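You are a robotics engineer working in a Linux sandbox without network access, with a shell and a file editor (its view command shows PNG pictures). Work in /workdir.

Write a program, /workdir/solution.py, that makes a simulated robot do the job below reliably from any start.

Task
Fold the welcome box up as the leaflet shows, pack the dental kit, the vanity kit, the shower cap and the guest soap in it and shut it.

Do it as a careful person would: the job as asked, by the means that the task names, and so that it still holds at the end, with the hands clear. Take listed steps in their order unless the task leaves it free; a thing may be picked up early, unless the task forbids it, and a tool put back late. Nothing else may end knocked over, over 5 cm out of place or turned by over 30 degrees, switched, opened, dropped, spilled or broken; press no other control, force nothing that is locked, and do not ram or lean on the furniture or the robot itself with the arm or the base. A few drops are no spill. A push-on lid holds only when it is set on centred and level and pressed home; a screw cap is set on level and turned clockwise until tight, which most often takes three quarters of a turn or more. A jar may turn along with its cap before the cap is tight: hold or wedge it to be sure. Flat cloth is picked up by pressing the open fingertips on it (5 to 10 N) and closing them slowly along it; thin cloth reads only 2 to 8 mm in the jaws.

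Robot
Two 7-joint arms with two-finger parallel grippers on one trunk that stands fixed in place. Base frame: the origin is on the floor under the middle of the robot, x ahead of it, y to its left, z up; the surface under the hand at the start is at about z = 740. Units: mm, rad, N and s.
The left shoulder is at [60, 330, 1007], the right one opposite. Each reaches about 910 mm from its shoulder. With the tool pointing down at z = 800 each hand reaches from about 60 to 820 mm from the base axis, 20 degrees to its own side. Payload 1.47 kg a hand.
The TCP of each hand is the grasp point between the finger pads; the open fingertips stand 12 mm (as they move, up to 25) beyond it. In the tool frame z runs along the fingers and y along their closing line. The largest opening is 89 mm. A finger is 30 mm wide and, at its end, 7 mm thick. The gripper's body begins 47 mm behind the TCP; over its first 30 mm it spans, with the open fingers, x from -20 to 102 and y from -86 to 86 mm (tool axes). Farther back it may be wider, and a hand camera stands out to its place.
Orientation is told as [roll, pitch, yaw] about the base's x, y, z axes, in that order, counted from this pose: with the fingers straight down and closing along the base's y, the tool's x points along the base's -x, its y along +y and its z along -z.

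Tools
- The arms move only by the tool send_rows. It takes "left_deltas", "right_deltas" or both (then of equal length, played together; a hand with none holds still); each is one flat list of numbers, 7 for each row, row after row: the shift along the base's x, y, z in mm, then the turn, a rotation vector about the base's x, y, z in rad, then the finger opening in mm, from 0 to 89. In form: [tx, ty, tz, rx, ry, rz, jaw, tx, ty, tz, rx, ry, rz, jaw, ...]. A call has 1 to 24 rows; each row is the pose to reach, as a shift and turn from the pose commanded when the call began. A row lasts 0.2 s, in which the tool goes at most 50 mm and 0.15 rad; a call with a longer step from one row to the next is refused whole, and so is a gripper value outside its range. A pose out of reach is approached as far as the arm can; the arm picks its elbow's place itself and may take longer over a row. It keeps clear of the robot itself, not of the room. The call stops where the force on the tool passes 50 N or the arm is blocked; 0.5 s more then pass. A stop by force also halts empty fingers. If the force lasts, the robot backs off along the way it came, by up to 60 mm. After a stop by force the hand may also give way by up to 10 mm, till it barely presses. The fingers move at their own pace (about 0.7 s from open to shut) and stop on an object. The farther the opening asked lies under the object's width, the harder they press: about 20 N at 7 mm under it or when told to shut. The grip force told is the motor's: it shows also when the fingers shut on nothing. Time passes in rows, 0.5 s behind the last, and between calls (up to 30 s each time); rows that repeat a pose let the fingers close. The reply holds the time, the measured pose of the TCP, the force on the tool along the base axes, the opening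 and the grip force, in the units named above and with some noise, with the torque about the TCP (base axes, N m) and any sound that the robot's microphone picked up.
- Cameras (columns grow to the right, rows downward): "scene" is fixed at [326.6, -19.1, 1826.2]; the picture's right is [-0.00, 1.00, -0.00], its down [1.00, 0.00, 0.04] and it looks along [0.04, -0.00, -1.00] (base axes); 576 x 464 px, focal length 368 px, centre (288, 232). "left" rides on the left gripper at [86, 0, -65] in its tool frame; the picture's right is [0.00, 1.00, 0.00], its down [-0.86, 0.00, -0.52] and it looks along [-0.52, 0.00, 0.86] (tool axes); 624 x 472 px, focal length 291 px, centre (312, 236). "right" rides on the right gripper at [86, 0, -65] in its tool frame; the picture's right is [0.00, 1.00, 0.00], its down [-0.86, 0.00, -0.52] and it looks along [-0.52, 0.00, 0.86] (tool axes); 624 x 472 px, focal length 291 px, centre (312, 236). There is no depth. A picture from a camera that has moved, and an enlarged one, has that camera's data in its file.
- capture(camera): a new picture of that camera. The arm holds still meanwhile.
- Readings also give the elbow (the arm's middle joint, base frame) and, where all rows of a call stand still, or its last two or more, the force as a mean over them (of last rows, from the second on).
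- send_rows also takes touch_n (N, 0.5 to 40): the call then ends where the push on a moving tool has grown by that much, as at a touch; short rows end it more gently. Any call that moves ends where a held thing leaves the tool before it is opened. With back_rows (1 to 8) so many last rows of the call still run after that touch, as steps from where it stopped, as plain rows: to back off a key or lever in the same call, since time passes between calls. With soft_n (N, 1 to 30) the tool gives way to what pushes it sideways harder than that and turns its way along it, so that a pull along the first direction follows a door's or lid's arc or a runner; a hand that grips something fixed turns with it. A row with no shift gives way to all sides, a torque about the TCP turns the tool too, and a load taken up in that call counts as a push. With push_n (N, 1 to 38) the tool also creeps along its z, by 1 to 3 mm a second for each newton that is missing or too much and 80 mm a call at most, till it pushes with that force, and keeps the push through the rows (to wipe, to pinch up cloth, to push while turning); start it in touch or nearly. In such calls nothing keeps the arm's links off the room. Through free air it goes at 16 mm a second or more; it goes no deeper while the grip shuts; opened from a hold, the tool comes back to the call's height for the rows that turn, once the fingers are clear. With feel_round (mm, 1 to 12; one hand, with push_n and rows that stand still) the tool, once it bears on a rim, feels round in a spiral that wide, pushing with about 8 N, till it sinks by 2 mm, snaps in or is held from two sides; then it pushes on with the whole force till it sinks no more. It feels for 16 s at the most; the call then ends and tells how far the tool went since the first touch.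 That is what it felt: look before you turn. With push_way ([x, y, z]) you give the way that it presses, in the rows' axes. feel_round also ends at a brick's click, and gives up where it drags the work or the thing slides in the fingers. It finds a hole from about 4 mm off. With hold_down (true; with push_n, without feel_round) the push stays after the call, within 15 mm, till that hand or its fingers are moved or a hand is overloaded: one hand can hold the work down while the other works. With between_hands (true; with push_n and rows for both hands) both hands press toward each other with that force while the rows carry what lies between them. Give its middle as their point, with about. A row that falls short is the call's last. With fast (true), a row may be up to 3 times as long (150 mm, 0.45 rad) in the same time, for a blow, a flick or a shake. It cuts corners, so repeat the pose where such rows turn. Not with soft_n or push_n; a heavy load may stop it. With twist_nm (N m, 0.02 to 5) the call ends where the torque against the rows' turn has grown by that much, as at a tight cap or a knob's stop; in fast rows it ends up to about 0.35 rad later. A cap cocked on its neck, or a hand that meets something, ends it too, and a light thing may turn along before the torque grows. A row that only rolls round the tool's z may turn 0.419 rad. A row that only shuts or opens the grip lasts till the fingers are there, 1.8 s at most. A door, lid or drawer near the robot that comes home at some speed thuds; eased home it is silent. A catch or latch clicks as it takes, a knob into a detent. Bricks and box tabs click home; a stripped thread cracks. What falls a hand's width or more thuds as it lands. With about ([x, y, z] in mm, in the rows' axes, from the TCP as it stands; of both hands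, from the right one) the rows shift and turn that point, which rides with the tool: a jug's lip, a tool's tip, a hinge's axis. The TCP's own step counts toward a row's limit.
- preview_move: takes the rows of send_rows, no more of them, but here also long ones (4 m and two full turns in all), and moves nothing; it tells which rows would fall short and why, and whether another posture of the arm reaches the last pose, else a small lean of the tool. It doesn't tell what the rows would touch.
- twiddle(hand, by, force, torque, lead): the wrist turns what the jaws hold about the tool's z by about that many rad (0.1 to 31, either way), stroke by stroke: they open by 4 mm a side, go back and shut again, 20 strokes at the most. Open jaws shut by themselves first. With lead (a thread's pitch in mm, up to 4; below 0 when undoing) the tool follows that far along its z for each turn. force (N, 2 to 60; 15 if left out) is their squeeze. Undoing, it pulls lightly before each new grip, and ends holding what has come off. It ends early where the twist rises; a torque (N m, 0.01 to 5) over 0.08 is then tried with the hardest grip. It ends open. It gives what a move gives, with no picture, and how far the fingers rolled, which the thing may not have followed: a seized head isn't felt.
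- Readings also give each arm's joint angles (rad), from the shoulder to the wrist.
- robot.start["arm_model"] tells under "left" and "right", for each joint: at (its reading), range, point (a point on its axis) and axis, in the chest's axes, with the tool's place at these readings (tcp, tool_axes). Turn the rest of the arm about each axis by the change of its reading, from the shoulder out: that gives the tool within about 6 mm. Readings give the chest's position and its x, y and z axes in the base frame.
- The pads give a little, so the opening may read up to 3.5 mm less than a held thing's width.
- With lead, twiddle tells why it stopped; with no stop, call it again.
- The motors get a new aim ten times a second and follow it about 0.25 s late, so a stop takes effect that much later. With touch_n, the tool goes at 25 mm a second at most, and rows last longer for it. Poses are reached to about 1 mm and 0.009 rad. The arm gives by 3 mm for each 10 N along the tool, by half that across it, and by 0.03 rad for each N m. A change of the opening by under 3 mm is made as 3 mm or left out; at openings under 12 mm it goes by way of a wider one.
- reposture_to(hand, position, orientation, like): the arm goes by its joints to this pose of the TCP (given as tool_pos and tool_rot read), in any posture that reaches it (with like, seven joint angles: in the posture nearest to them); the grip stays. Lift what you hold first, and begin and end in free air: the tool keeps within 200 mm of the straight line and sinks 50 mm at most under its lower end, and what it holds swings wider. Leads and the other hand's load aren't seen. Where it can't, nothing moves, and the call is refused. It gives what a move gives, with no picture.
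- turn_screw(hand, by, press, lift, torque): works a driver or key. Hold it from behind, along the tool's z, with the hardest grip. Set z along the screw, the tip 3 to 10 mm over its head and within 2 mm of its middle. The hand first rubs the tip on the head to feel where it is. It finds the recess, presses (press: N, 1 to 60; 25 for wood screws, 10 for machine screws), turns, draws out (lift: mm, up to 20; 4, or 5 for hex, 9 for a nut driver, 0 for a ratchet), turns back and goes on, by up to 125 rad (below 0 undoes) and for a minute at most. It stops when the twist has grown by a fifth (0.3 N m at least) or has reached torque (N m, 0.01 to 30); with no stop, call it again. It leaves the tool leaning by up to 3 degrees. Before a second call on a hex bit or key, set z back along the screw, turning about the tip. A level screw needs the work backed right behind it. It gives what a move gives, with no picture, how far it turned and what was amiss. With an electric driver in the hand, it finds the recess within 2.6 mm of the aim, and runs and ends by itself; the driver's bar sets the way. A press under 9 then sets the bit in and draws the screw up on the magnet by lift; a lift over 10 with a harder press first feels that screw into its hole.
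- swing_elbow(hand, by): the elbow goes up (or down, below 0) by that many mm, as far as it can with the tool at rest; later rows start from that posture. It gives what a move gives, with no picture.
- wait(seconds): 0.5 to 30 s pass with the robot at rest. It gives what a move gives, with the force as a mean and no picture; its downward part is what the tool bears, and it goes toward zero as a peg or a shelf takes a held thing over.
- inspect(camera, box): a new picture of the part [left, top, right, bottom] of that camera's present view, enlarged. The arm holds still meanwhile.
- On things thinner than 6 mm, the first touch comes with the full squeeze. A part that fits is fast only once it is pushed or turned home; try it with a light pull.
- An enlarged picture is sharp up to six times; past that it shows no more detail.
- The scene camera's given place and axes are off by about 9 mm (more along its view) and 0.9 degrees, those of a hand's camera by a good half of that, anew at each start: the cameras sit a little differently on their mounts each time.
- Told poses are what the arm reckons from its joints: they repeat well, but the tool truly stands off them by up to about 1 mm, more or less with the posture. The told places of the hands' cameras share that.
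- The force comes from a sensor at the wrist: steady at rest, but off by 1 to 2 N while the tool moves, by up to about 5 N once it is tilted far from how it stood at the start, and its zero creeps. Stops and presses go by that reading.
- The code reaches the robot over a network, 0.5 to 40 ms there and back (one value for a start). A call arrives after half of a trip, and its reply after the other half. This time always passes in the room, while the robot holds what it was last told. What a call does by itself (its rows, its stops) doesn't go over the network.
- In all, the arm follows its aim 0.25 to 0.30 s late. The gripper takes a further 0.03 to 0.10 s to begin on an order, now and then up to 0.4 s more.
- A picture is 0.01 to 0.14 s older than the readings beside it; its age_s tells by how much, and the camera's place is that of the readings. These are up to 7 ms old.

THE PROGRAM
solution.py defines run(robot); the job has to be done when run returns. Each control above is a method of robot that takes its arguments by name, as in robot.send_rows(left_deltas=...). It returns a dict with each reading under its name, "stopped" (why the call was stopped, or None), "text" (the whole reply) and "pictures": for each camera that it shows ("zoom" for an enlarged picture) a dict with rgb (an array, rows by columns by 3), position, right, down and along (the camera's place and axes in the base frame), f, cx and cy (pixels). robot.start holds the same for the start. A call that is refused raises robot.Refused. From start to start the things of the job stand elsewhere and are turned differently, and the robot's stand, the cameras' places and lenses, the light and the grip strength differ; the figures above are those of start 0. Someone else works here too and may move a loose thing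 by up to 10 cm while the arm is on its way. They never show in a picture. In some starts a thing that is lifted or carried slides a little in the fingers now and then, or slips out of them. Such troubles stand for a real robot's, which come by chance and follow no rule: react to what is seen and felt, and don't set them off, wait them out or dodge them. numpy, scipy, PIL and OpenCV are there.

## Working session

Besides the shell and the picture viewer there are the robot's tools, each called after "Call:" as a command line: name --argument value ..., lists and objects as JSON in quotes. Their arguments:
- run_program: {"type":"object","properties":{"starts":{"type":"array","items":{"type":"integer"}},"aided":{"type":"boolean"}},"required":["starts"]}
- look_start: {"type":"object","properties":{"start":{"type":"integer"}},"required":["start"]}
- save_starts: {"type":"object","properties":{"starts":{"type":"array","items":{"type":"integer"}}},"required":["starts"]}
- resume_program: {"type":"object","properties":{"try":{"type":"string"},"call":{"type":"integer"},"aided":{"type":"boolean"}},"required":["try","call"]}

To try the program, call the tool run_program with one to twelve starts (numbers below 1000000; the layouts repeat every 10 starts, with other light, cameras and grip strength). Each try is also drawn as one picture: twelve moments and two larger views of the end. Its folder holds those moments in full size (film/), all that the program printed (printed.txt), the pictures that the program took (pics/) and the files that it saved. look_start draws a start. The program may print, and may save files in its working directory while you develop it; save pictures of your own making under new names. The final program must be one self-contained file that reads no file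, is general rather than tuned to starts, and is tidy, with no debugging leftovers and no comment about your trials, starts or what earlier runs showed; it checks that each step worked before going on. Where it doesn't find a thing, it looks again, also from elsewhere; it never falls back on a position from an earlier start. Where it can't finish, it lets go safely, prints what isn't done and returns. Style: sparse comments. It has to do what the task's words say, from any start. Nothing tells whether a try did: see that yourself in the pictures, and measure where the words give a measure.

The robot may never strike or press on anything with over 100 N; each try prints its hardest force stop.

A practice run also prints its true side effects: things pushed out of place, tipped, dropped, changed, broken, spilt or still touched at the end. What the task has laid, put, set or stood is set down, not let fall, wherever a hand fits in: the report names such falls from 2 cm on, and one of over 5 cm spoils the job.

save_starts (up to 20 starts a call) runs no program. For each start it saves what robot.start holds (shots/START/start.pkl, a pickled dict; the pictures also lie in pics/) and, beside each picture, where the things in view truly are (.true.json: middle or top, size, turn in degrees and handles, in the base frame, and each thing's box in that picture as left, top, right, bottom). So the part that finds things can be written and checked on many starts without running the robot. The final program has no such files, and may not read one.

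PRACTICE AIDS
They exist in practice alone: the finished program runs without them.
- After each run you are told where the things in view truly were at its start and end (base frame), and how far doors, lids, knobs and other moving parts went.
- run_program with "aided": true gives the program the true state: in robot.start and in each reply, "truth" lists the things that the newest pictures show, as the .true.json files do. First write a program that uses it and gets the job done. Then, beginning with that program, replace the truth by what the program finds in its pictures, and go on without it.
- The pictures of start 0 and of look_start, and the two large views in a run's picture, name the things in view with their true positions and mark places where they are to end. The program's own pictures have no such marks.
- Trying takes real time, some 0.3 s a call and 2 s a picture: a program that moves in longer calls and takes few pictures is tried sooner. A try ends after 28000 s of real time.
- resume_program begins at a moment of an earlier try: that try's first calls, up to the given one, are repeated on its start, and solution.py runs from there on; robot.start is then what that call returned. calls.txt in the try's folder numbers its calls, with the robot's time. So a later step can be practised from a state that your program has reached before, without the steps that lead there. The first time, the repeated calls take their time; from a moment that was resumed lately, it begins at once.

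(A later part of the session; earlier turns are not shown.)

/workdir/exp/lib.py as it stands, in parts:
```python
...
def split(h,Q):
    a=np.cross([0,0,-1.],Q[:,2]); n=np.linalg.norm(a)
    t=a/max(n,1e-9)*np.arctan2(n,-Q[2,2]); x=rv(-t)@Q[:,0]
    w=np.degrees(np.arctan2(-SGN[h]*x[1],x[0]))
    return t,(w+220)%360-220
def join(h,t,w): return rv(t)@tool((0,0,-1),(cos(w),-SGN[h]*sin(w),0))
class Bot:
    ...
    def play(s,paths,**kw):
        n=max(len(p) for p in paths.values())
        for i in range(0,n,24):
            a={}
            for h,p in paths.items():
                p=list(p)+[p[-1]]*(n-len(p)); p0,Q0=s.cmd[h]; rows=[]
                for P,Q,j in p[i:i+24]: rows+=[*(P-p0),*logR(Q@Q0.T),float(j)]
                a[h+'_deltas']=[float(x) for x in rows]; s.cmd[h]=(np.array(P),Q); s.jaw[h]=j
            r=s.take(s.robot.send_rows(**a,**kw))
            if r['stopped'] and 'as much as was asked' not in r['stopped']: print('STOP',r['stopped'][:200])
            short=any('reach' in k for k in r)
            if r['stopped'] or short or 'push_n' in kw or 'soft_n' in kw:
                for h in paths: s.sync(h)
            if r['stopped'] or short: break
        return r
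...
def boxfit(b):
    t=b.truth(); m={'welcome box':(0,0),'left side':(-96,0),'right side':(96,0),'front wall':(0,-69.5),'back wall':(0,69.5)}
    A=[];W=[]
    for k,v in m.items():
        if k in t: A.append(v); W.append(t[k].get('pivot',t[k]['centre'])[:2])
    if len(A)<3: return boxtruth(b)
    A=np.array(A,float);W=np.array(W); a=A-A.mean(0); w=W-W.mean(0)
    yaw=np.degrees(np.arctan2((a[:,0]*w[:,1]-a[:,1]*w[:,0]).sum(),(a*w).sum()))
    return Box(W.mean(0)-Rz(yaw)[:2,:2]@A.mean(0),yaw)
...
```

View /workdir/tmp/m.png

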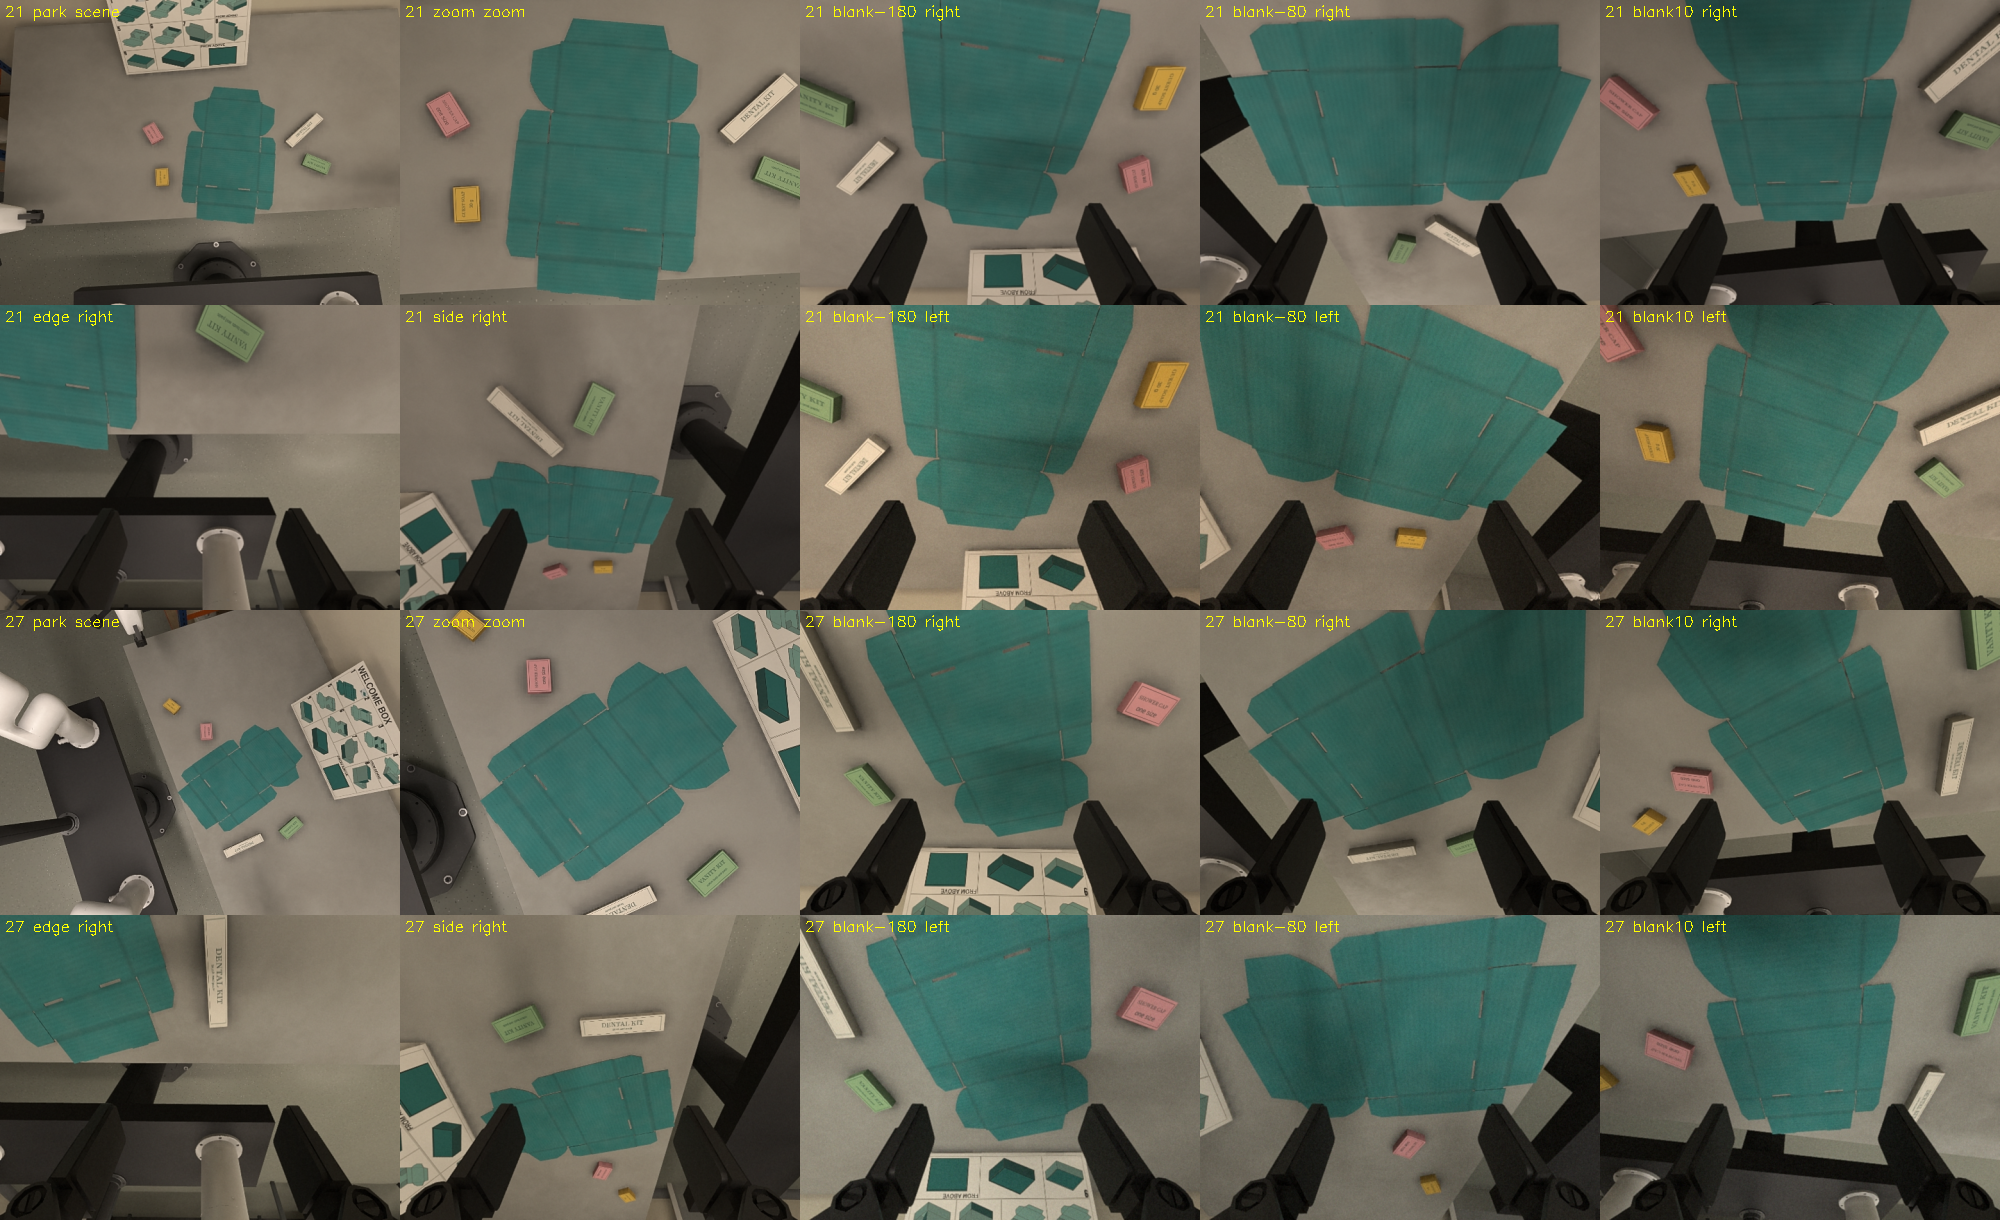

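```bash
mkdir -p /workdir/src && cd /workdir && cat > src/a_geometry.py <<'E'
"""Fold the welcome box, pack the four amenities and shut it.

Box frame: origin on the table under the floor's middle, X to the right, Y toward
the lid, Z up. Lengths are in mm, angles in degrees.
"""
import cv2
import numpy as np
from scipy.spatial.transform import Rotation

TABLE = 740.0
LEFT, RIGHT = 'left', 'right'
SIGN = {RIGHT: 1, LEFT: -1}
OTHER = {RIGHT: LEFT, LEFT: RIGHT}
UP = np.array([0.0, 0.0, 1.0])


class Trouble(Exception):
    """A step did not work out."""


# ---------------------------------------------------------------- geometry

def vec(*a):
    return np.array(a, float)


def unit(v):
    return np.asarray(v, float) / max(np.linalg.norm(v), 1e-9)


def sin(a):
    return np.sin(np.radians(a))


def cos(a):
    return np.cos(np.radians(a))


def wrap(a, period=360):
    return (a + period / 2) % period - period / 2


def rot(v):
    """Rotation matrix of a rotation vector in degrees."""
    a = np.linalg.norm(v)
    x, y, z = unit(v)
    K = np.array([[0, -z, y], [z, 0, -x], [-y, x, 0]])
    return np.eye(3) + sin(a) * K + (1 - cos(a)) * K @ K


def rotvec(R):
    return Rotation.from_matrix(R).as_rotvec()


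def axes(z, x):
    z = unit(z)
    x = unit(x - z * (x @ z))
    return np.stack([x, np.cross(z, x), z], 1)


def tip_length(jaw):
    """How far the fingertips stand beyond the TCP at an opening."""
    q = np.linspace(0.87, 0, 60)
    opening = 2 * (9 + 35.465 * np.cos(q) - 42.039 * np.sin(q))
    return float(np.interp(jaw, opening, 35.465 * np.sin(q) + 42.039 * np.cos(q) - 29.9))


class Frame:
    def __init__(self, origin, R):
        self.origin, self.R = origin, R

    @staticmethod
    def on_table(x, y, yaw):
        return Frame(vec(x, y, TABLE), rot((0, 0, yaw)))

    @property
    def yaw(self):
        return np.degrees(np.arctan2(self.R[1, 0], self.R[0, 0]))

    def point(self, *p):
        return self.origin + self.R @ vec(*p)

    def way(self, *d):
        return self.R @ vec(*d)

    def world(self, points):
        return self.origin + points @ self.R.T

    def local(self, points):
        return (points - self.origin) @ self.R

    def shifted(self, *p):
        return Frame(self.point(*p), self.R)

    def hinged(self, pivot, turn):
        R = self.R @ rot(turn)
        return Frame(self.point(*pivot) - R @ vec(*pivot), R)

    def tilted(self, a):
        return Frame(self.origin, self.R @ rot((a, 0, 0)))

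    def lid(self, opening):
        """Lid frame (Y along the lid, Z inward): the back wall takes the first 90 degrees."""
        wall = self.shifted(0, 69.5, 1).tilted(min(opening, 90))
        return wall.shifted(0, 51.5, 0).tilted(max(opening - 90, 0))

    def aim(self, hand, p, roll=0, lean=0, pitch=0, jaw=0, offset=(0, 0)):
        """Hand pose with the fingertips at p; X counts toward the hand's own side.

        At roll 0 the jaws close along X, at 90 along Y. Lean tips the wrist outward,
        pitch toward the front. The offset, in tool x and y, is the point that is put at p.
        """
        M = self.R @ np.diag([SIGN[hand], 1, 1])
        L = M @ rot((0, lean, 0)) @ rot((pitch, 0, 0))
        x, y, z = L @ vec(sin(roll), cos(roll), 0), L @ vec(cos(roll), -sin(roll), 0), -L @ UP
        tcp = self.origin + M @ vec(*p) - offset[0] * x - offset[1] * y - tip_length(jaw) * z
        return tcp, axes(z, x), jaw


BENCH = Frame.on_table(0, 0, -90)


def mirrored(half):
    return half + [(-x, y) for x, y in half[::-1]]


def make_panels():
    """name: (parent, point on the crease, crease axis, outline on the flat blank)"""
    panels = {
        'floor': (None, None, None, mirrored([(96, -69.5), (96, 69.5)])),
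        'front': ('floor', (0, -69.5, 1), (-1, 0, 0), mirrored([(96, -121.5), (96, -69.5)])),
        'top': ('front', (0, -121.5, 1), (-1, 0, 0), mirrored([(93.5, -126), (93.5, -121.5)])),
        'inner': ('top', (0, -126, 1), (-1, 0, 0), mirrored(
            [(36, -177), (38, -179), (68, -179), (70, -177), (90.5, -177), (93.5, -126)])),
        'back': ('floor', (0, 69.5, 1), (1, 0, 0), mirrored([(96, 69.5), (96, 121)])),
        'lid': ('back', (0, 121, 1), (1, 0, 0), mirrored([(92.5, 121), (92.5, 253)])),
        'flap': ('lid', (0, 253, 1), (1, 0, 0), mirrored([(88, 253), (76, 297)])),
    }
    side = [(96, -67.5), (148, -67.5), (148, 67.5), (96, 67.5)]
    ear = [(98, 67.5), (147, 67.5), (147, 105), (137, 125), (98, 125)]
    wing = [(92.5, 126), (100.5, 128), (111.5, 136), (124.5, 151), (137, 174), (137, 229), (92.5, 248)]
    for hand, s in SIGN.items():
        panels[f'{hand} side'] = ('floor', (s * 96, 0, 1), (0, -s, 0), [(s * x, y) for x, y in side])
        panels[f'{hand} wing'] = ('lid', (s * 92.5, 0, 1), (0, -s, 0), [(s * x, y) for x, y in wing])
        for end, e in (('front', -1), ('back', 1)):
            panels[f'{hand} {end} ear'] = (
                f'{hand} side', (0, e * 67.5, 1), (e, 0, 0), [(s * x, e * y) for x, y in ear])
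    return {k: (*v[:3], np.array([(x, y, 1) for x, y in v[3]], float)) for k, v in panels.items()}


PANELS = make_panels()
FLAT = {name: 0.0 for name in PANELS if name != 'floor'}

# length, width, height
ITEMS = {
    'dental kit': (150, 30, 19),
    'vanity kit': (84, 42, 18),
    'shower cap': (66, 44, 18),
    'guest soap': (58, 40, 19),
}


def frame_of(state):
    return Frame.on_table(state['x'], state['y'], state['yaw'])


def panel_frames(state):
    frames = {'floor': frame_of(state)}
    for name, (parent, pivot, axis, _) in PANELS.items():
        if parent:
            frames[name] = frames[parent].hinged(pivot, vec(*axis) * state[name])
    return frames


def box_faces(state, eye):
    """The face of each panel that is turned to the eye."""
    faces = []
    for name, F in panel_frames(state).items():
        faces.append(F.world(PANELS[name][3] + UP * np.sign(F.local(eye)[2] - 1)))
    return faces


def item_faces(name, state, top_only=False):
    length, width, height = ITEMS[name]
    F = frame_of(state).shifted(0, 0, state['z'])
    foot = np.array([(x, y, 0) for x, y in mirrored([(length / 2, -width / 2), (length / 2, width / 2)])])
    top = foot + UP * height
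    sides = [np.array([foot[i - 1], foot[i], top[i], top[i - 1]]) for i in range(4)]
    return [F.world(face) for face in [top] + ([] if top_only else sides)]

E
cat > src/b_vision.py <<'E'

# ---------------------------------------------------------------- vision

def sample(image, uv):
    uv = (uv - 0.5).astype(np.float32)
    return cv2.remap(image, uv[..., 0], uv[..., 1], cv2.INTER_LINEAR)


def fill(shape, polygons):
    mask = np.zeros(shape, np.uint8)
    for p in polygons:
        cv2.fillPoly(mask, [np.round((np.clip(p, -3000, 3000) - 0.5) * 16).astype(np.int32)], 1, shift=4)
    return mask


class View:
    """A picture, with the camera's mounting error taken from the shared table of mounts."""

    def __init__(self, picture, camera, mounts):
        self.camera, self.mounts = camera, mounts
        self.rgb = np.asarray(picture['rgb'], np.float32)
        self.shape = self.rgb.shape[:2]
        self.told = Frame(vec(*picture['position']),
                          np.stack([picture[k] for k in ('right', 'down', 'along')], 1))
        self.f, self.centre = picture['f'], vec(picture['cx'], picture['cy'])
        self.hidden = np.zeros(self.shape, np.uint8)
        r, g, b = cv2.split(cv2.GaussianBlur(self.rgb, (0, 0), 0.8))
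        self.teal = (g + b) / 2 - r
        self.is_card = ((np.minimum(g, b) - r) / (r + g + b + 25) > 0.085).astype(np.uint8)

    def frame(self, state=None):
        m = [(state or {}).get((self.camera, i), self.mounts[self.camera, i]) for i in range(6)]
        return Frame(self.told.point(*m[:3]), self.told.R @ rot(m[3:]))

    def project(self, points, state=None):
        p = self.frame(state).local(points)
        return self.centre + self.f * p[..., :2] / np.maximum(p[..., 2:], 5)

    def on_plane(self, uv, z):
        F = self.frame()
        ray = F.way(*((uv - self.centre) / self.f), 1)
        return F.origin + ray * (z - F.origin[2]) / ray[2]

    def silhouette(self, faces, state=None):
        return fill(self.shape, [self.project(face, state) for face in faces])

    def hide(self, solids):
        hulls = [cv2.convexHull(self.project(s).astype(np.float32))[:, 0] for s in solids]
        self.hidden |= fill(self.shape, hulls)


def rim_weights(faces, spacing=5):
    """Points along all edges, as weights of the corners, and each edge's two ends."""
    rows, ends, first = [], [], 0
    total = sum(len(face) for face in faces)
    for face in faces:
        for i in range(len(face)):
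            j = (i + 1) % len(face)
            n = int(np.linalg.norm(face[i] - face[j]) / spacing)
            for t in (np.arange(n) + 0.5) / max(n, 1):
                rows.append(np.zeros(total))
                rows[-1][[first + i, first + j]] = 1 - t, t
                ends.append((first + i, first + j))
        first += len(face)
    return np.array(rows), np.array(ends)


def match_outline(view, image, faces, state, reach, contrast):
    """Where the image steps down across the model's outline, searched within reach mm."""
    W, ends = rim_weights(faces)
    corners = np.vstack(faces)
    depth = view.frame(state).local(W @ corners)[:, 2]
    uv, at = view.project(W @ corners, state), view.project(corners, state)
    normal = (at[ends[:, 1]] - at[ends[:, 0]])[:, ::-1] * (1, -1)
    normal /= np.linalg.norm(normal, axis=1, keepdims=True) + 1e-9
    mask = view.silhouette(faces, state).astype(np.float32)
    probe = sample(mask, uv[:, None] + normal[:, None] * vec(-5, -2.5, 2.5, 5)[:, None]) > 0.5
    normal[probe[:, 2]] *= -1
    keep = (probe[:, 0] == probe[:, 1]) & (probe[:, 1] != probe[:, 2]) & (probe[:, 2] == probe[:, 3])
    keep &= (depth > 30) & (uv > 6).all(1) & (uv < vec(*view.shape[::-1]) - 6).all(1)
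    keep &= sample(view.hidden, uv[:, None])[:, 0] == 0
    if not keep.any():
        return None
    W, uv, normal, scale = W[keep], uv[keep], normal[keep], depth[keep] / view.f
    span = np.clip(reach / scale, 3, 50)
    steps = np.arange(-int(span.max()) - 3, int(span.max()) + 4.0)
    profile = sample(image, uv[:, None] + normal[:, None] * steps[:, None])
    drop = (profile[:, :-4] + profile[:, 1:-3] - profile[:, 3:-1] - profile[:, 4:]) / 2
    steps = steps[2:-2]
    near = np.abs(steps) <= span[:, None]
    peak = np.zeros_like(near)
    peak[:, 1:-1] = (drop[:, 1:-1] >= drop[:, :-2]) & (drop[:, 1:-1] > drop[:, 2:])
    score = np.where(near & peak, drop * (1 - 0.5 * np.abs(steps) / span[:, None]), 0)
    k, row = np.clip(score.argmax(1), 1, len(steps) - 2), np.arange(len(uv))
    a, b, c = drop[row, k - 1], drop[row, k], drop[row, k + 1]
    found = (score.max(1) > 0) & (b > contrast)
    shift = steps[k] + np.clip(0.5 * (a - c) / np.minimum(a - 2 * b + c, -1e-6), -1, 1)
    return W, uv, normal, scale, shift * scale, found


def fit_outline(pictures, faces_of, state, free, reaches=(14, 8, 5, 3, 2.5)):
    """Adjust the free entries of state (name: spread) to outlines in (view, image, contrast).

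    Returns the new state and the share of the visible outline that agrees with it.
    """
    names, prior, state = list(free), dict(state), dict(state)
    spread = vec(*free.values())
    share = 0
    for reach in reaches:
        A, b, total = [], [], 0
        for view, image, contrast in pictures:
            eye = view.frame(state).origin
            match = match_outline(view, image, faces_of(state, eye), state, reach, contrast)
            if match is None:
                continue
            W, uv, normal, scale, shift, found = match
            total += len(found)
            J = np.zeros((len(uv), len(names)))
            for i, name in enumerate(names):
                if not isinstance(name, tuple) or name[0] == view.camera:
                    moved = {**state, name: state[name] + 0.05}
                    d = view.project(W @ np.vstack(faces_of(moved, eye)), moved) - uv
                    J[:, i] = (d * normal).sum(1) * scale / 0.05
            A.append(J[found])
            b.append(shift[found])
        if sum(map(len, b)) < 8:
            return prior, 0.0
        A, b = np.vstack(A), np.concatenate(b)
        pull = vec(*[prior[n] - state[n] for n in names])
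        step = np.zeros(len(names))
        for width in reach * vec(0.8, 0.6, 0.4, 0.3, 0.3):
            w = 0.3 / (1 + ((b - A @ step) / width) ** 2) ** 2
            step = np.linalg.solve((A.T * w) @ A + np.diag(spread ** -2), (A.T * w) @ b + pull / spread ** 2)
        state.update({n: state[n] + d for n, d in zip(names, step)})
        share = np.sum(np.abs(b - A @ step) < 1.5) / total
    return state, share


def fit_box(views, state, free, **options):
    return fit_outline([(v, v.teal, 12) for v in views], box_faces, state, free, **options)


def table_grid(x0, x1, y0, y1, step, z=TABLE):
    x, y = np.meshgrid(np.arange(x0, x1, step), np.arange(y0, y1, step), indexing='ij')
    return np.stack([x, y, np.full(x.shape, z)], -1)


def search_box(view, state, yaws):
    """Coarse place of the box, folded as in state, anywhere on the table."""
    step = 5
    uv = view.project(table_grid(50, 1050, -650, 650, step))
    seen = sample(1 - view.hidden, uv) * (2.0 * sample(view.is_card, uv) - 1)
    best = -np.inf, state
    for yaw in yaws:
        guess = {**state, 'yaw': yaw}
        x0, y0 = state['x'] - 320, state['y'] - 320
        mask = view.silhouette(box_faces(guess, view.frame().origin))
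        body = sample(mask, view.project(table_grid(x0, x0 + 640, y0, y0 + 640, step)))
        pattern = 2.0 * body - cv2.dilate(body, np.ones((9, 9), np.uint8))
        score = cv2.filter2D(seen.astype(np.float32), -1, pattern, borderType=cv2.BORDER_CONSTANT)
        i, j = np.unravel_index(score.argmax(), score.shape)
        if score[i, j] > best[0]:
            best = score[i, j], {**guess, 'x': 50.0 + i * step, 'y': -650.0 + j * step}
    return best[1]

E
cat > t_cal.py <<'E'
import pickle,sys,time
exec(open('src/a_geometry.py').read()+open('src/b_vision.py').read())
np.set_printoptions(suppress=True,precision=2,linewidth=200)
def load(k):
    mounts={(c,i):0.0 for c in ('scene',LEFT,RIGHT) for i in range(6)}
    D=pickle.load(open(f'runs/035_start{k}/survey.pkl','rb'))
    return mounts,[(tag,View(p,'scene' if c=='zoom' else c,mounts),r) for tag,c,p,r in D]
def calib(mounts,D):
    s=search_box(D[0][1],{**FLAT,'x':550,'y':0,'yaw':0},range(0,360,5))
    pose={'x':30,'y':30,'yaw':10}
    s,q=fit_box([D[1][1]],s,pose)
    vs=[v for t,v,r in D if t.startswith('blank')]
    s2,q2=fit_box(vs,s,pose,reaches=(30,20,12))
    free={**pose,**{(c,i):(5 if i<3 else 0.6) for c in SIGN for i in range(6)}}
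    s3,q3=fit_box(vs,{**s2,**mounts},free)
    mounts.update({k:s3[k] for k in mounts})
    s3={k:v for k,v in s3.items() if k not in mounts}
    s4,q4=fit_box([D[1][1]],{**s3,**mounts},{('scene',i):(10 if i<3 else 1) for i in range(6)},reaches=(40,25,14,8,5,3,2.5))
    mounts.update({k:s4[k] for k in mounts})
    return s,s3,(q,q2,q3,q4)
if __name__=='__main__':
  for k in range(20,30):
    t0=time.time(); mounts,D=load(k); s,s3,q=calib(mounts,D)
    T=[t for t in D[0][2]['truth'] if t['name']=='welcome box'][0]
    e=lambda s:vec(s['x']-T['centre'][0],s['y']-T['centre'][1],wrap(s['yaw']-T['yaw']))
    print(k,e(s),e(s3),np.array(q),vec(*mounts.values()).round(1),round(time.time()-t0,1))
E
python3 t_cal.py
```

```text
20 [-19.77  -8.23  -0.22] [ 0.56  0.29 -0.37] [0.62 0.39 0.93 0.94] [ 3.5 -6.4 -2.4  0.6  0.3  0.  -0.3  1.2  3.2  0.4  0.1  0.   0.9  3.7  0.2 -0.   0.   0. ] 1.5
21 [-10.63  -9.76   1.29] [ 1.05 -1.43  0.35] [0.92 0.24 0.87 0.93] [ -5.1 -12.   -0.7   0.   -0.2   1.    0.    2.5  15.1  -0.6   0.6  -0.1   1.8  -2.5   3.8   0.3  -0.5   0.2] 1.1
22 [12.5   7.96 -0.44] [-1.28  0.22  0.23] [0.41 0.32 0.93 0.92] [  2.5   9.4  17.9  -0.4  -0.4  -0.5   0.6   1.4   0.2  -0.4   0.1   0.3  -2.2  -6.6 -17.4   0.2   0.1  -0.2] 1.0
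23 [ 9.71  5.85 -0.57] [ 0.83 -0.65 -0.78] [0.75 0.21 0.81 0.93] [ 10.1  -0.2   2.3  -0.7  -0.6   0.2  -1.5  -3.3 -13.   -0.2   0.5  -0.3   2.2  -2.9   6.3   0.1  -0.3   0.4] 0.9
24 [27.93 -5.88 -0.3 ] [-0.48  0.3  -0.33] [0.43 0.26 0.89 0.95] [-3.5  3.9 11.1 -1.4 -0.5  0.  -1.2  7.1  5.4 -0.3  0.5  0.4 -2.2  3.1  4.5 -0.1 -0.   0. ] 1.1
25 [-2.19  7.97  0.92] [0.94 0.6  0.59] [0.89 0.27 0.91 0.9 ] [ -0.7   0.7   1.5   0.4   0.    0.3   7.1  -0.1  -5.2   0.    0.    0.1   1.8   1.9 -11.3   0.6   1.   -0.2] 0.9
26 [-12.04  -0.58  -0.27] [-0.23 -0.61 -0.04] [0.52 0.28 0.85 0.96] [-8.3 -9.3 17.5  0.1 -0.1 -0.7  3.1 -4.8  3.5 -0.4  0.3 -0.2 -3.9  6.3 -1.  -0.1 -0.2 -0.2] 0.9
27 [  5.84 -16.77   0.56] [ 1.82  0.22 -0.19] [0.69 0.23 0.85 0.95] [ 4.1 -7.7  6.8  0.4 -0.7  0.7 -4.   2.4 -0.2 -0.2  0.3  0.2  4.6  5.7  3.8  0.2 -0.6 -0.4] 0.9
28 [-21.12   1.92   0.13] [ 0.47 -0.62  0.64] [0.43 0.47 0.9  0.93] [ -3.   -7.1 -14.7   0.5   0.6  -0.6  -3.3   1.3  -4.9  -0.1  -0.3  -0.4  10.6  -0.9  -0.2   0.1   0.   -0.1] 1.0
29 [-18.13 -14.04   0.23] [-0.65 -0.33  0.68] [0.83 0.32 0.91 0.91] [10.8  2.1  6.9  1.2 -0.2 -0.4 -1.9  0.1 -5.4  0.1  0.2 -0.1  6.7  3.5 -5.3  0.3  0.1  0.1] 0.9
```

```bash
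cd /workdir && cat > t_res.py <<'E'
exec(open('t_cal.py').read().split("if __name__")[0])
from collections import defaultdict
PIV={'left side':(-96,0),'right side':(96,0),'front wall':(0,-69.5),'back wall':(0,69.5),'left front ear':(-122.5,-67.5),'right front ear':(122.5,-67.5),'left back ear':(-122.5,67.5),'right back ear':(122.5,67.5),'wall top':(0,-121.5),'inner wall':(0,-126),'lid':(0,121),'lid flap':(0,253),'left lid wing':(-92.5,187),'right lid wing':(92.5,187)}
def truepose(rs):
    A=[];W=[]
    t={x['name'].replace('welcome box ',''):x for r in rs for x in r['truth']}
    for k,v in PIV.items():
        if k in t: A.append(v); W.append(t[k]['pivot'][:2])
    A=np.array(A,float);W=np.array(W); a=A-A.mean(0); w=W-W.mean(0)
    yaw=np.degrees(np.arctan2((a[:,0]*w[:,1]-a[:,1]*w[:,0]).sum(),(a*w).sum())); R=rot((0,0,yaw))[:2,:2]
    c=W.mean(0)-R@A.mean(0); return c,yaw,np.abs(W-c-A@R.T).max()
if __name__=='__main__':
  res=defaultdict(list); rad=defaultdict(list)
  for k in range(20,30):
    mounts,D=load(k); s,s3,q=calib(mounts,D); c,yaw,e=truepose([d[2] for d in D])
    d=vec(s3['x']-c[0],s3['y']-c[1],0)
    print(k,d[:2],(rot((0,0,yaw)).T@d)[:2],round(wrap(s3['yaw']-yaw),2),round(e,1),np.array(q))
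    for t,v,r in D:
        if t.startswith('blank') or t=='zoom':
            faces=box_faces(s3,v.frame().origin); W,uv,n,sc,sh,f=match_outline(v,v.teal,faces,s3,4,12)
            P=frame_of(s3).local(W@np.vstack(faces))
            for p,x,ok,u,nn,c_ in zip(P,sh,f,uv,n,sc):
                if ok:
                    res[(round(abs(p[0]),1),round(p[1],1))].append(x)
                    if t!='zoom':
                        rr=u-v.centre; rn=np.linalg.norm(rr); cs=rr@nn/rn
                        if abs(cs)>0.7: rad[int(rn/40)].append(x/c_*np.sign(cs))
  print(' '.join(f'({k[0]:.0f},{k[1]:.0f}):{np.median(v):.1f}' for k,v in sorted(res.items(),key=lambda kv:(kv[0][1],kv[0][0])) if len(v)>25))
  print({k:round(float(np.median(v)),2) for k,v in sorted(rad.items())})
E
python3 t_res.py
```

```text
20 [0.85 0.43] [-0.3  0.9] 0.14 1.0 [0.62 0.39 0.93 0.94]
21 [ 0.75 -0.98] [0.86 0.89] 0.06 0.9 [0.92 0.24 0.87 0.93]
22 [-1.27  0.25] [ 0.96 -0.87] -0.07 1.1 [0.41 0.32 0.93 0.92]
23 [ 0.49 -0.65] [0.7  0.41] -0.44 1.2 [0.75 0.21 0.81 0.93]
24 [-1.02  0.89] [-0.19 -1.34] -0.05 0.9 [0.43 0.26 0.89 0.95]
25 [1.01 0.27] [ 0.58 -0.87] 0.28 1.2 [0.89 0.27 0.91 0.9 ]
26 [-0.8  -0.19] [ 0.36 -0.74] -0.2 0.8 [0.52 0.28 0.85 0.96]
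27 [1.31 0.2 ] [0.17 1.31] -0.28 1.2 [0.69 0.23 0.85 0.95]
28 [ 0.23 -0.43] [ 0.49 -0.01] 0.37 0.9 [0.43 0.47 0.9  0.93]
29 [-0.64  0.02] [ 0.19 -0.61] 0.35 1.2 [0.83 0.32 0.91 0.91]
(40,-179):0.0 (41,-179):-0.0 (46,-179):0.0 (47,-179):-0.0 (50,-179):0.0 (53,-179):0.0 (56,-179):0.0 (59,-179):0.0 (60,-179):0.0 (65,-179):0.0 (66,-179):0.1 (3,-177):0.0 (8,-177):0.0 (13,-177):0.1 (18,-177):0.1 (23,-177):0.1 (28,-177):0.1 (33,-177):0.1 (73,-177):0.2 (78,-177):0.0 (83,-177):0.1 (88,-177):0.1 (91,-174):0.2 (91,-174):0.2 (91,-169):0.2 (91,-164):0.2 (91,-164):0.1 (92,-159):0.1 (92,-159):0.2 (92,-154):0.2 (92,-149):0.2 (92,-144):0.2 (93,-139):0.1 (93,-134):0.1 (93,-134):0.1 (93,-129):0.0 (93,-128):-0.0 (101,-125):2.0 (106,-125):2.0 (112,-125):2.0 (118,-125):2.0 (123,-125):1.9 (129,-125):1.9 (134,-125):1.8 (138,-122):0.5 (94,-122):0.5 (141,-118):0.6 (141,-118):0.5 (143,-112):0.6 (146,-108):0.2 (146,-108):0.3 (147,-102):-0.4 (147,-97):-0.4 (147,-92):-0.4 (147,-86):-0.5 (147,-86):-0.4 (147,-81):-0.5 (147,-76):-0.5 (147,-70):-0.5 (148,-65):-0.2 (148,-65):-0.1 (148,-60):-0.1 (148,-60):-0.1 (148,-55):-0.1 (148,-54):-0.1 (148,-50):-0.1 (148,-49):-0.1 (148,-45):-0.1 (148,-44):-0.0 (148,-40):-0.0 (148,-39):-0.0 (148,-35):-0.1 (148,-34):-0.1 (148,-30):-0.1 (148,-29):-0.1 (148,-25):-0.1 (148,-23):-0.0 (148,-20):-0.1 (148,-18):-0.1 (148,-15):-0.1 (148,-13):-0.1 (148,-10):-0.1 (148,-8):-0.1 (148,-5):-0.1 (148,-3):-0.1 (148,0):-0.1 (148,3):-0.1 (148,5):-0.1 (148,8):-0.1 (148,10):-0.1 (148,13):-0.1 (148,15):-0.1 (148,18):-0.1 (148,20):-0.1 (148,23):-0.2 (148,25):-0.1 (148,29):-0.2 (148,30):-0.2 (148,34):-0.2 (148,35):-0.2 (148,39):-0.2 (148,40):-0.2 (148,44):-0.2 (148,45):-0.2 (148,49):-0.2 (148,50):-0.2 (148,54):-0.2 (148,55):-0.2 (148,60):-0.2 (148,60):-0.2 (148,65):-0.3 (148,65):-0.3 (147,70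):-0.6 (147,76):-0.7 (147,81):-0.7 (147,86):-0.6 (147,86):-0.7 (147,92):-0.6 (147,97):-0.6 (147,102):-0.7 (146,108):-0.9 (146,108):-1.0 (143,112):-0.9 (143,112):-1.0 (141,118):-1.0 (141,118):-1.0 (98,122):-0.7 (138,122):-1.1 (92,124):0.3 (106,125):-1.1 (112,125):-1.1 (118,125):-1.1 (123,125):-1.1 (129,125):-1.1 (134,125):-1.2 (96,127):-0.6 (103,130):0.2 (103,130):0.2 (109,134):0.4 (109,134):0.6 (114,138):0.2 (118,144):0.4 (122,148):-0.2 (126,153):-0.5 (126,153):-0.5 (128,158):-0.1 (131,162):-0.3 (131,162):-0.3 (133,167):-0.4 (133,167):-0.3 (136,172):-0.6 (136,172):-0.6 (137,176):-0.1 (137,177):-0.1 (137,182):0.1 (137,182):0.1 (137,186):0.1 (137,188):0.2 (137,192):0.1 (137,193):0.1 (137,196):0.1 (137,199):0.2 (137,202):0.1 (137,204):0.1 (137,206):0.1 (137,210):0.1 (137,212):0.1 (137,215):0.1 (137,216):0.1 (137,221):0.1 (137,222):0.1 (137,226):0.0 (137,226):0.0 (134,230):1.2 (130,232):1.2 (125,234):1.2 (120,236):1.0 (115,238):0.8 (115,238):0.9 (110,241):0.8 (105,243):0.6 (100,245):0.5 (95,247):0.3 (92,250):0.1 (90,253):-0.1 (90,253):-0.1 (87,255):0.1 (86,260):-0.0 (85,265):0.1 (83,270):0.1 (82,275):0.1 (81,280):0.1 (79,285):0.1 (78,290):0.2 (77,295):0.1 (2,297):0.2 (8,297):0.3 (13,297):0.3 (18,297):0.3 (23,297):0.3 (28,297):0.3 (33,297):0.3 (38,297):0.2 (43,297):0.3 (48,297):0.2 (53,297):0.2 (58,297):0.2 (63,297):0.2 (68,297):0.2 (74,297):0.1
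{1: -0.41, 2: -0.07, 3: -0.08, 4: 0.01, 5: -0.03, 6: 0.43, 7: 0.69, 8: 2.41, 9: 2.8}
```

```bash
cd /workdir && python3 - <<'E'
import re
a=open('src/a_geometry.py').read()
a=a.replace("""    ear = [(98, 67.5), (147, 67.5), (147, 105), (137, 125), (98, 125)]
""","").replace("(137, 174), (137, 229), (92.5, 248)]","(137, 175), (137, 230.5), (92.5, 248)]")
a=a.replace("""        for end, e in (('front', -1), ('back', 1)):
""","""        for end, e, tip in (('front', -1, 127), ('back', 1, 124)):
            ear = [(98, 67.5), (146.5, 67.5), (146.5, tip - 20), (136.5, tip), (98, tip)]
""")
open('src/a_geometry.py','w').write(a)
b=open('src/b_vision.py').read()
b=b.replace("""    def frame(self, state=None):
        m = [(state or {}).get((self.camera, i), self.mounts[self.camera, i]) for i in range(6)]
        return Frame(self.told.point(*m[:3]), self.told.R @ rot(m[3:]))

    def project(self, points, state=None):
        p = self.frame(state).local(points)
        return self.centre + self.f * p[..., :2] / np.maximum(p[..., 2:], 5)
""","""    def mount(self, state):
        return [(state or {}).get((self.camera, i), self.mounts[self.camera, i]) for i in range(8)]

    def frame(self, state=None):
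        m = self.mount(state)
        return Frame(self.told.point(*m[:3]), self.told.R @ rot(m[3:6]))

    def project(self, points, state=None):
        p = self.frame(state).local(points)
        p = p[..., :2] / np.maximum(p[..., 2:], 5)
        zoom, bulge = self.mount(state)[6:]
        radius = np.minimum((p ** 2).sum(-1, keepdims=True), 2)
        return self.centre + self.f * p * (1 + (zoom + bulge * radius) / 100)
""")
open('src/b_vision.py','w').write(b)
t=open('t_cal.py').read()
t=t.replace("for c in ('scene',LEFT,RIGHT) for i in range(6)","for c in ('scene',LEFT,RIGHT) for i in range(8)").replace("(5 if i<3 else 0.6) for c in SIGN for i in range(6)","SP[i] for c in SIGN for i in range(8)").replace("def calib","SP=[5,5,10,.6,.6,.6,3,3]\ndef calib").replace("vec(*mounts.values()).round(1)","vec(*mounts.values()).round(1)[8:]")
open('t_cal.py','w').write(t)
E
python3 t_cal.py; python3 t_res.py | cut -c1-200
```

```text
20 [-20.14  -8.52  -0.23] [ 0.58  0.33 -0.39] [0.69 0.39 0.98 1.  ] [ 0.1  1.5  1.2  0.5  0.   0.   0.2  1.1 -0.2  3.7 -3.4 -0.1  0.2  0.1  0.8  1. ] 1.9
21 [-10.72  -9.74   1.29] [ 1.37 -1.11  0.33] [1.   0.23 0.93 1.  ] [ 1.5  4.1 14.2 -0.3  0.4 -0.2 -0.7  1.8  1.  -2.6  1.   0.3 -0.3  0.2  0.2  1.3] 1.0
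22 [12.54  7.67 -0.4 ] [-0.86 -0.07  0.34] [0.43 0.31 0.97 1.  ] [  0.8   2.3  -0.7  -0.3   0.    0.1   0.1   0.9  -1.   -5.9 -18.4   0.3  -0.1  -0.3   0.    0.9] 1.2
23 [ 9.87  5.85 -0.58] [ 0.76 -0.61 -0.7 ] [0.8  0.19 0.91 1.  ] [  2.3  -0.1 -13.8   0.3   0.1  -0.5  -0.7   1.6   1.6  -1.9   5.2   0.3  -0.1   0.3  -0.3   1. ] 1.0
24 [28.05 -6.02 -0.29] [-0.1   0.09 -0.35] [0.42 0.26 0.96 1.  ] [-1.   7.2  3.4 -0.3  0.5  0.4  0.5  0.7 -2.9  3.4  2.1 -0.1  0.1  0.   0.5  0.8] 1.3
25 [-2.04  7.89  0.92] [0.41 0.8  0.63] [1.   0.29 0.98 1.  ] [  6.6  -0.7  -7.5  -0.1   0.1   0.1   0.6   0.7   1.9   2.6 -12.6   0.7   1.   -0.3   0.3   0.8] 1.0
26 [-12.21  -0.7   -0.24] [ 0.38 -1.    0.06] [0.53 0.29 0.93 1.  ] [ 3.6 -2.3  0.1  0.1  0.2 -0.4 -0.1  2.2 -2.8  5.6 -0.9 -0.2 -0.4 -0.4 -0.2  1. ] 1.1
27 [  5.58 -16.25   0.44] [ 1.65  0.15 -0.16] [0.69 0.22 0.95 1.  ] [-3.4  2.8 -3.5 -0.1  0.2  0.1  0.7  1.1  3.8  6.5  3.9  0.4 -0.5 -0.3 -0.5  1.3] 1.2
28 [-21.19   2.     0.06] [ 0.56 -0.56  0.67] [0.41 0.49 0.92 0.97] [-3.2  1.8 -7.6 -0.1 -0.4 -0.4  0.4  1.   9.2 -1.3 -3.   0.1  0.2 -0.1  0.7  0.5] 1.1
29 [-17.85 -14.22   0.27] [-0.23 -0.43  0.69] [0.91 0.31 0.98 1.  ] [-1.4  0.6 -6.2  0.2  0.1 -0.2 -0.1  1.2  6.5  3.1 -7.9  0.2  0.1  0.1  0.5  1. ] 1.2
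20 [0.87 0.46] [-0.33  0.92] 0.12 1.0 [0.69 0.39 0.98 1.  ]
21 [ 1.07 -0.66] [0.49 1.15] 0.04 0.9 [1.   0.23 0.93 1.  ]
22 [-0.86 -0.05] [ 0.75 -0.41] 0.03 1.1 [0.43 0.31 0.97 1.  ]
23 [ 0.41 -0.61] [0.65 0.33] -0.35 1.2 [0.8  0.19 0.91 1.  ]
24 [-0.64  0.69] [-0.22 -0.91] -0.07 0.9 [0.42 0.26 0.96 1.  ]
25 [0.47 0.47] [ 0.6 -0.3] 0.31 1.2 [1.   0.29 0.98 1.  ]
26 [-0.19 -0.58] [ 0.61 -0.05] -0.1 0.8 [0.53 0.29 0.93 1.  ]
27 [1.14 0.13] [0.19 1.13] -0.25 1.2 [0.69 0.22 0.95 1.  ]
28 [ 0.31 -0.37] [0.48 0.09] 0.4 0.9 [0.41 0.49 0.92 0.97]
29 [-0.22 -0.08] [ 0.15 -0.18] 0.35 1.2 [0.91 0.31 0.98 1.  ]
(40,-179):-0.1 (41,-179):-0.0 (46,-179):-0.1 (47,-179):-0.0 (50,-179):-0.1 (53,-179):0.0 (56,-179):-0.1 (59,-179):-0.0 (60,-179):-0.1 (65,-179):0.0 (66,-179):-0.1 (3,-177):0.0 (8,-177):0.0 (13,-177):0
{1: -0.15, 2: -0.02, 3: -0.01, 4: 0.03, 5: 0.08, 6: 0.01, 7: -0.05, 8: -0.11, 9: -0.23}
```

```bash
cd /workdir; ls runs/023_start1 runs/026_start1; cat exp/e3.py | head -30; sed -n 1,200p runs/026_start1/calls.txt | cut -c1-110 | awk 'NR<=92' | paste -sd'|' | sed 's/send_rows/sr/g; s/  */ /g' | cut -c1-3500
```

```text
runs/023_start1:
calls.txt
film
film.png
pics
printed.txt
solution.py

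runs/026_start1:
calls.txt
film
film.png
pics
printed.txt
solution.py
def run(robot):
    b=Bot(robot); B=boxtruth(b)
    A=lambda: [v for k,v in sorted(b.angles().items(),reverse=True) if k.startswith('right')]
    def pose(c,lean):
        Q=B.R@Ry(lean)@Rz(90)@R0
        return (B.P(*c)-Q@V(0,7,24.5),Q,0)
    def arc(a,r=44):
        t=np.radians(a); return pose(V(96+r*np.cos(t)+np.sin(t),0,1+r*np.sin(t)-np.cos(t)),45)
    b.go('right',*pose(V(160,0,14),45)); 
    b.go('right',*arc(17),step=10)
    for top,hold in ((70,0),(93,0),(93,0),(93,10),(115,0),(139,0),(139,0),(139,10)):
        b.play({'right':[arc(t) for t in np.linspace(17,top,int((top-17)/14)+2)[1:]]+[arc(top)]*3})
        print(f'arc {top} {A()}',b.r.get('right_mean force'))
        if hold: b.take(robot.wait(seconds=hold)); print('  held',A(),b.r.get('right_mean force'))
        b.play({'right':[arc(t) for t in np.linspace(top,17,7)[1:]]}); print(f'  back {A()}')
    b.take(robot.wait(seconds=10)); print(A())
    b.zoom(B.P(100,0,0),60)
1 1.4 s sr|2 3.8 s sr|3 5.0 s sr|4 6.2 s sr|5 7.8 s sr|6 8.6 s sr|7 9.5 s sr|8 10.2 s sr|9 15.6 s sr|10 18.8 s sr|11 19.9 s sr|12 21.1 s sr|13 22.1 s sr|14 23.9 s sr|15 25.3 s sr|16 27.4 s sr|17 36.0 s wait|18 37.6 s sr|19 37.6 s capture|20 38.5 s sr|21 42.4 s sr|22 43.6 s sr|23 44.8 s sr|24 49.0 s sr|25 51.6 s sr|26 54.2 s sr|27 55.8 s sr|28 57.5 s sr|29 58.9 s sr|30 61.1 s sr|31 69.6 s wait|32 71.4 s sr|33 74.0 s sr|34 76.5 s sr|35 76.6 s capture|36 80.0 s sr|37 81.3 s sr|38 83.5 s sr|39 87.1 s wait|40 89.2 s sr|41 91.6 s sr|42 93.0 s sr|43 95.2 s sr|44 98.7 s wait|45 100.7 s sr|46 101.6 s sr|47 102.4 s sr|48 104.3 s sr|49 105.5 s sr|50 106.7 s sr|51 107.9 s sr|52 109.2 s sr|53 111.4 s sr|54 115.0 s wait|55 117.1 s sr|56 119.5 s sr|57 120.8 s sr|58 123.0 s sr|59 126.6 s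 wait|60 128.6 s sr|61 128.6 s capture|62 129.6 s sr|63 133.0 s sr|64 133.9 s sr|65 134.7 s sr|66 136.1 s sr|67 137.3 s sr|68 139.2 s sr|69 141.0 s sr|70 142.0 s sr|71 143.2 s sr|72 144.0 s sr|73 145.2 s sr|74 146.1 s sr|75 147.1 s sr|76 148.1 s sr|77 149.1 s sr|78 150.1 s sr|79 150.1 s capture|80 151.1 s sr|81 152.1 s sr|82 153.5 s sr|83 154.8 s sr|84 156.2 s sr|85 157.6 s sr|86 158.8 s sr|87 159.8 s sr|88 159.8 s capture
```

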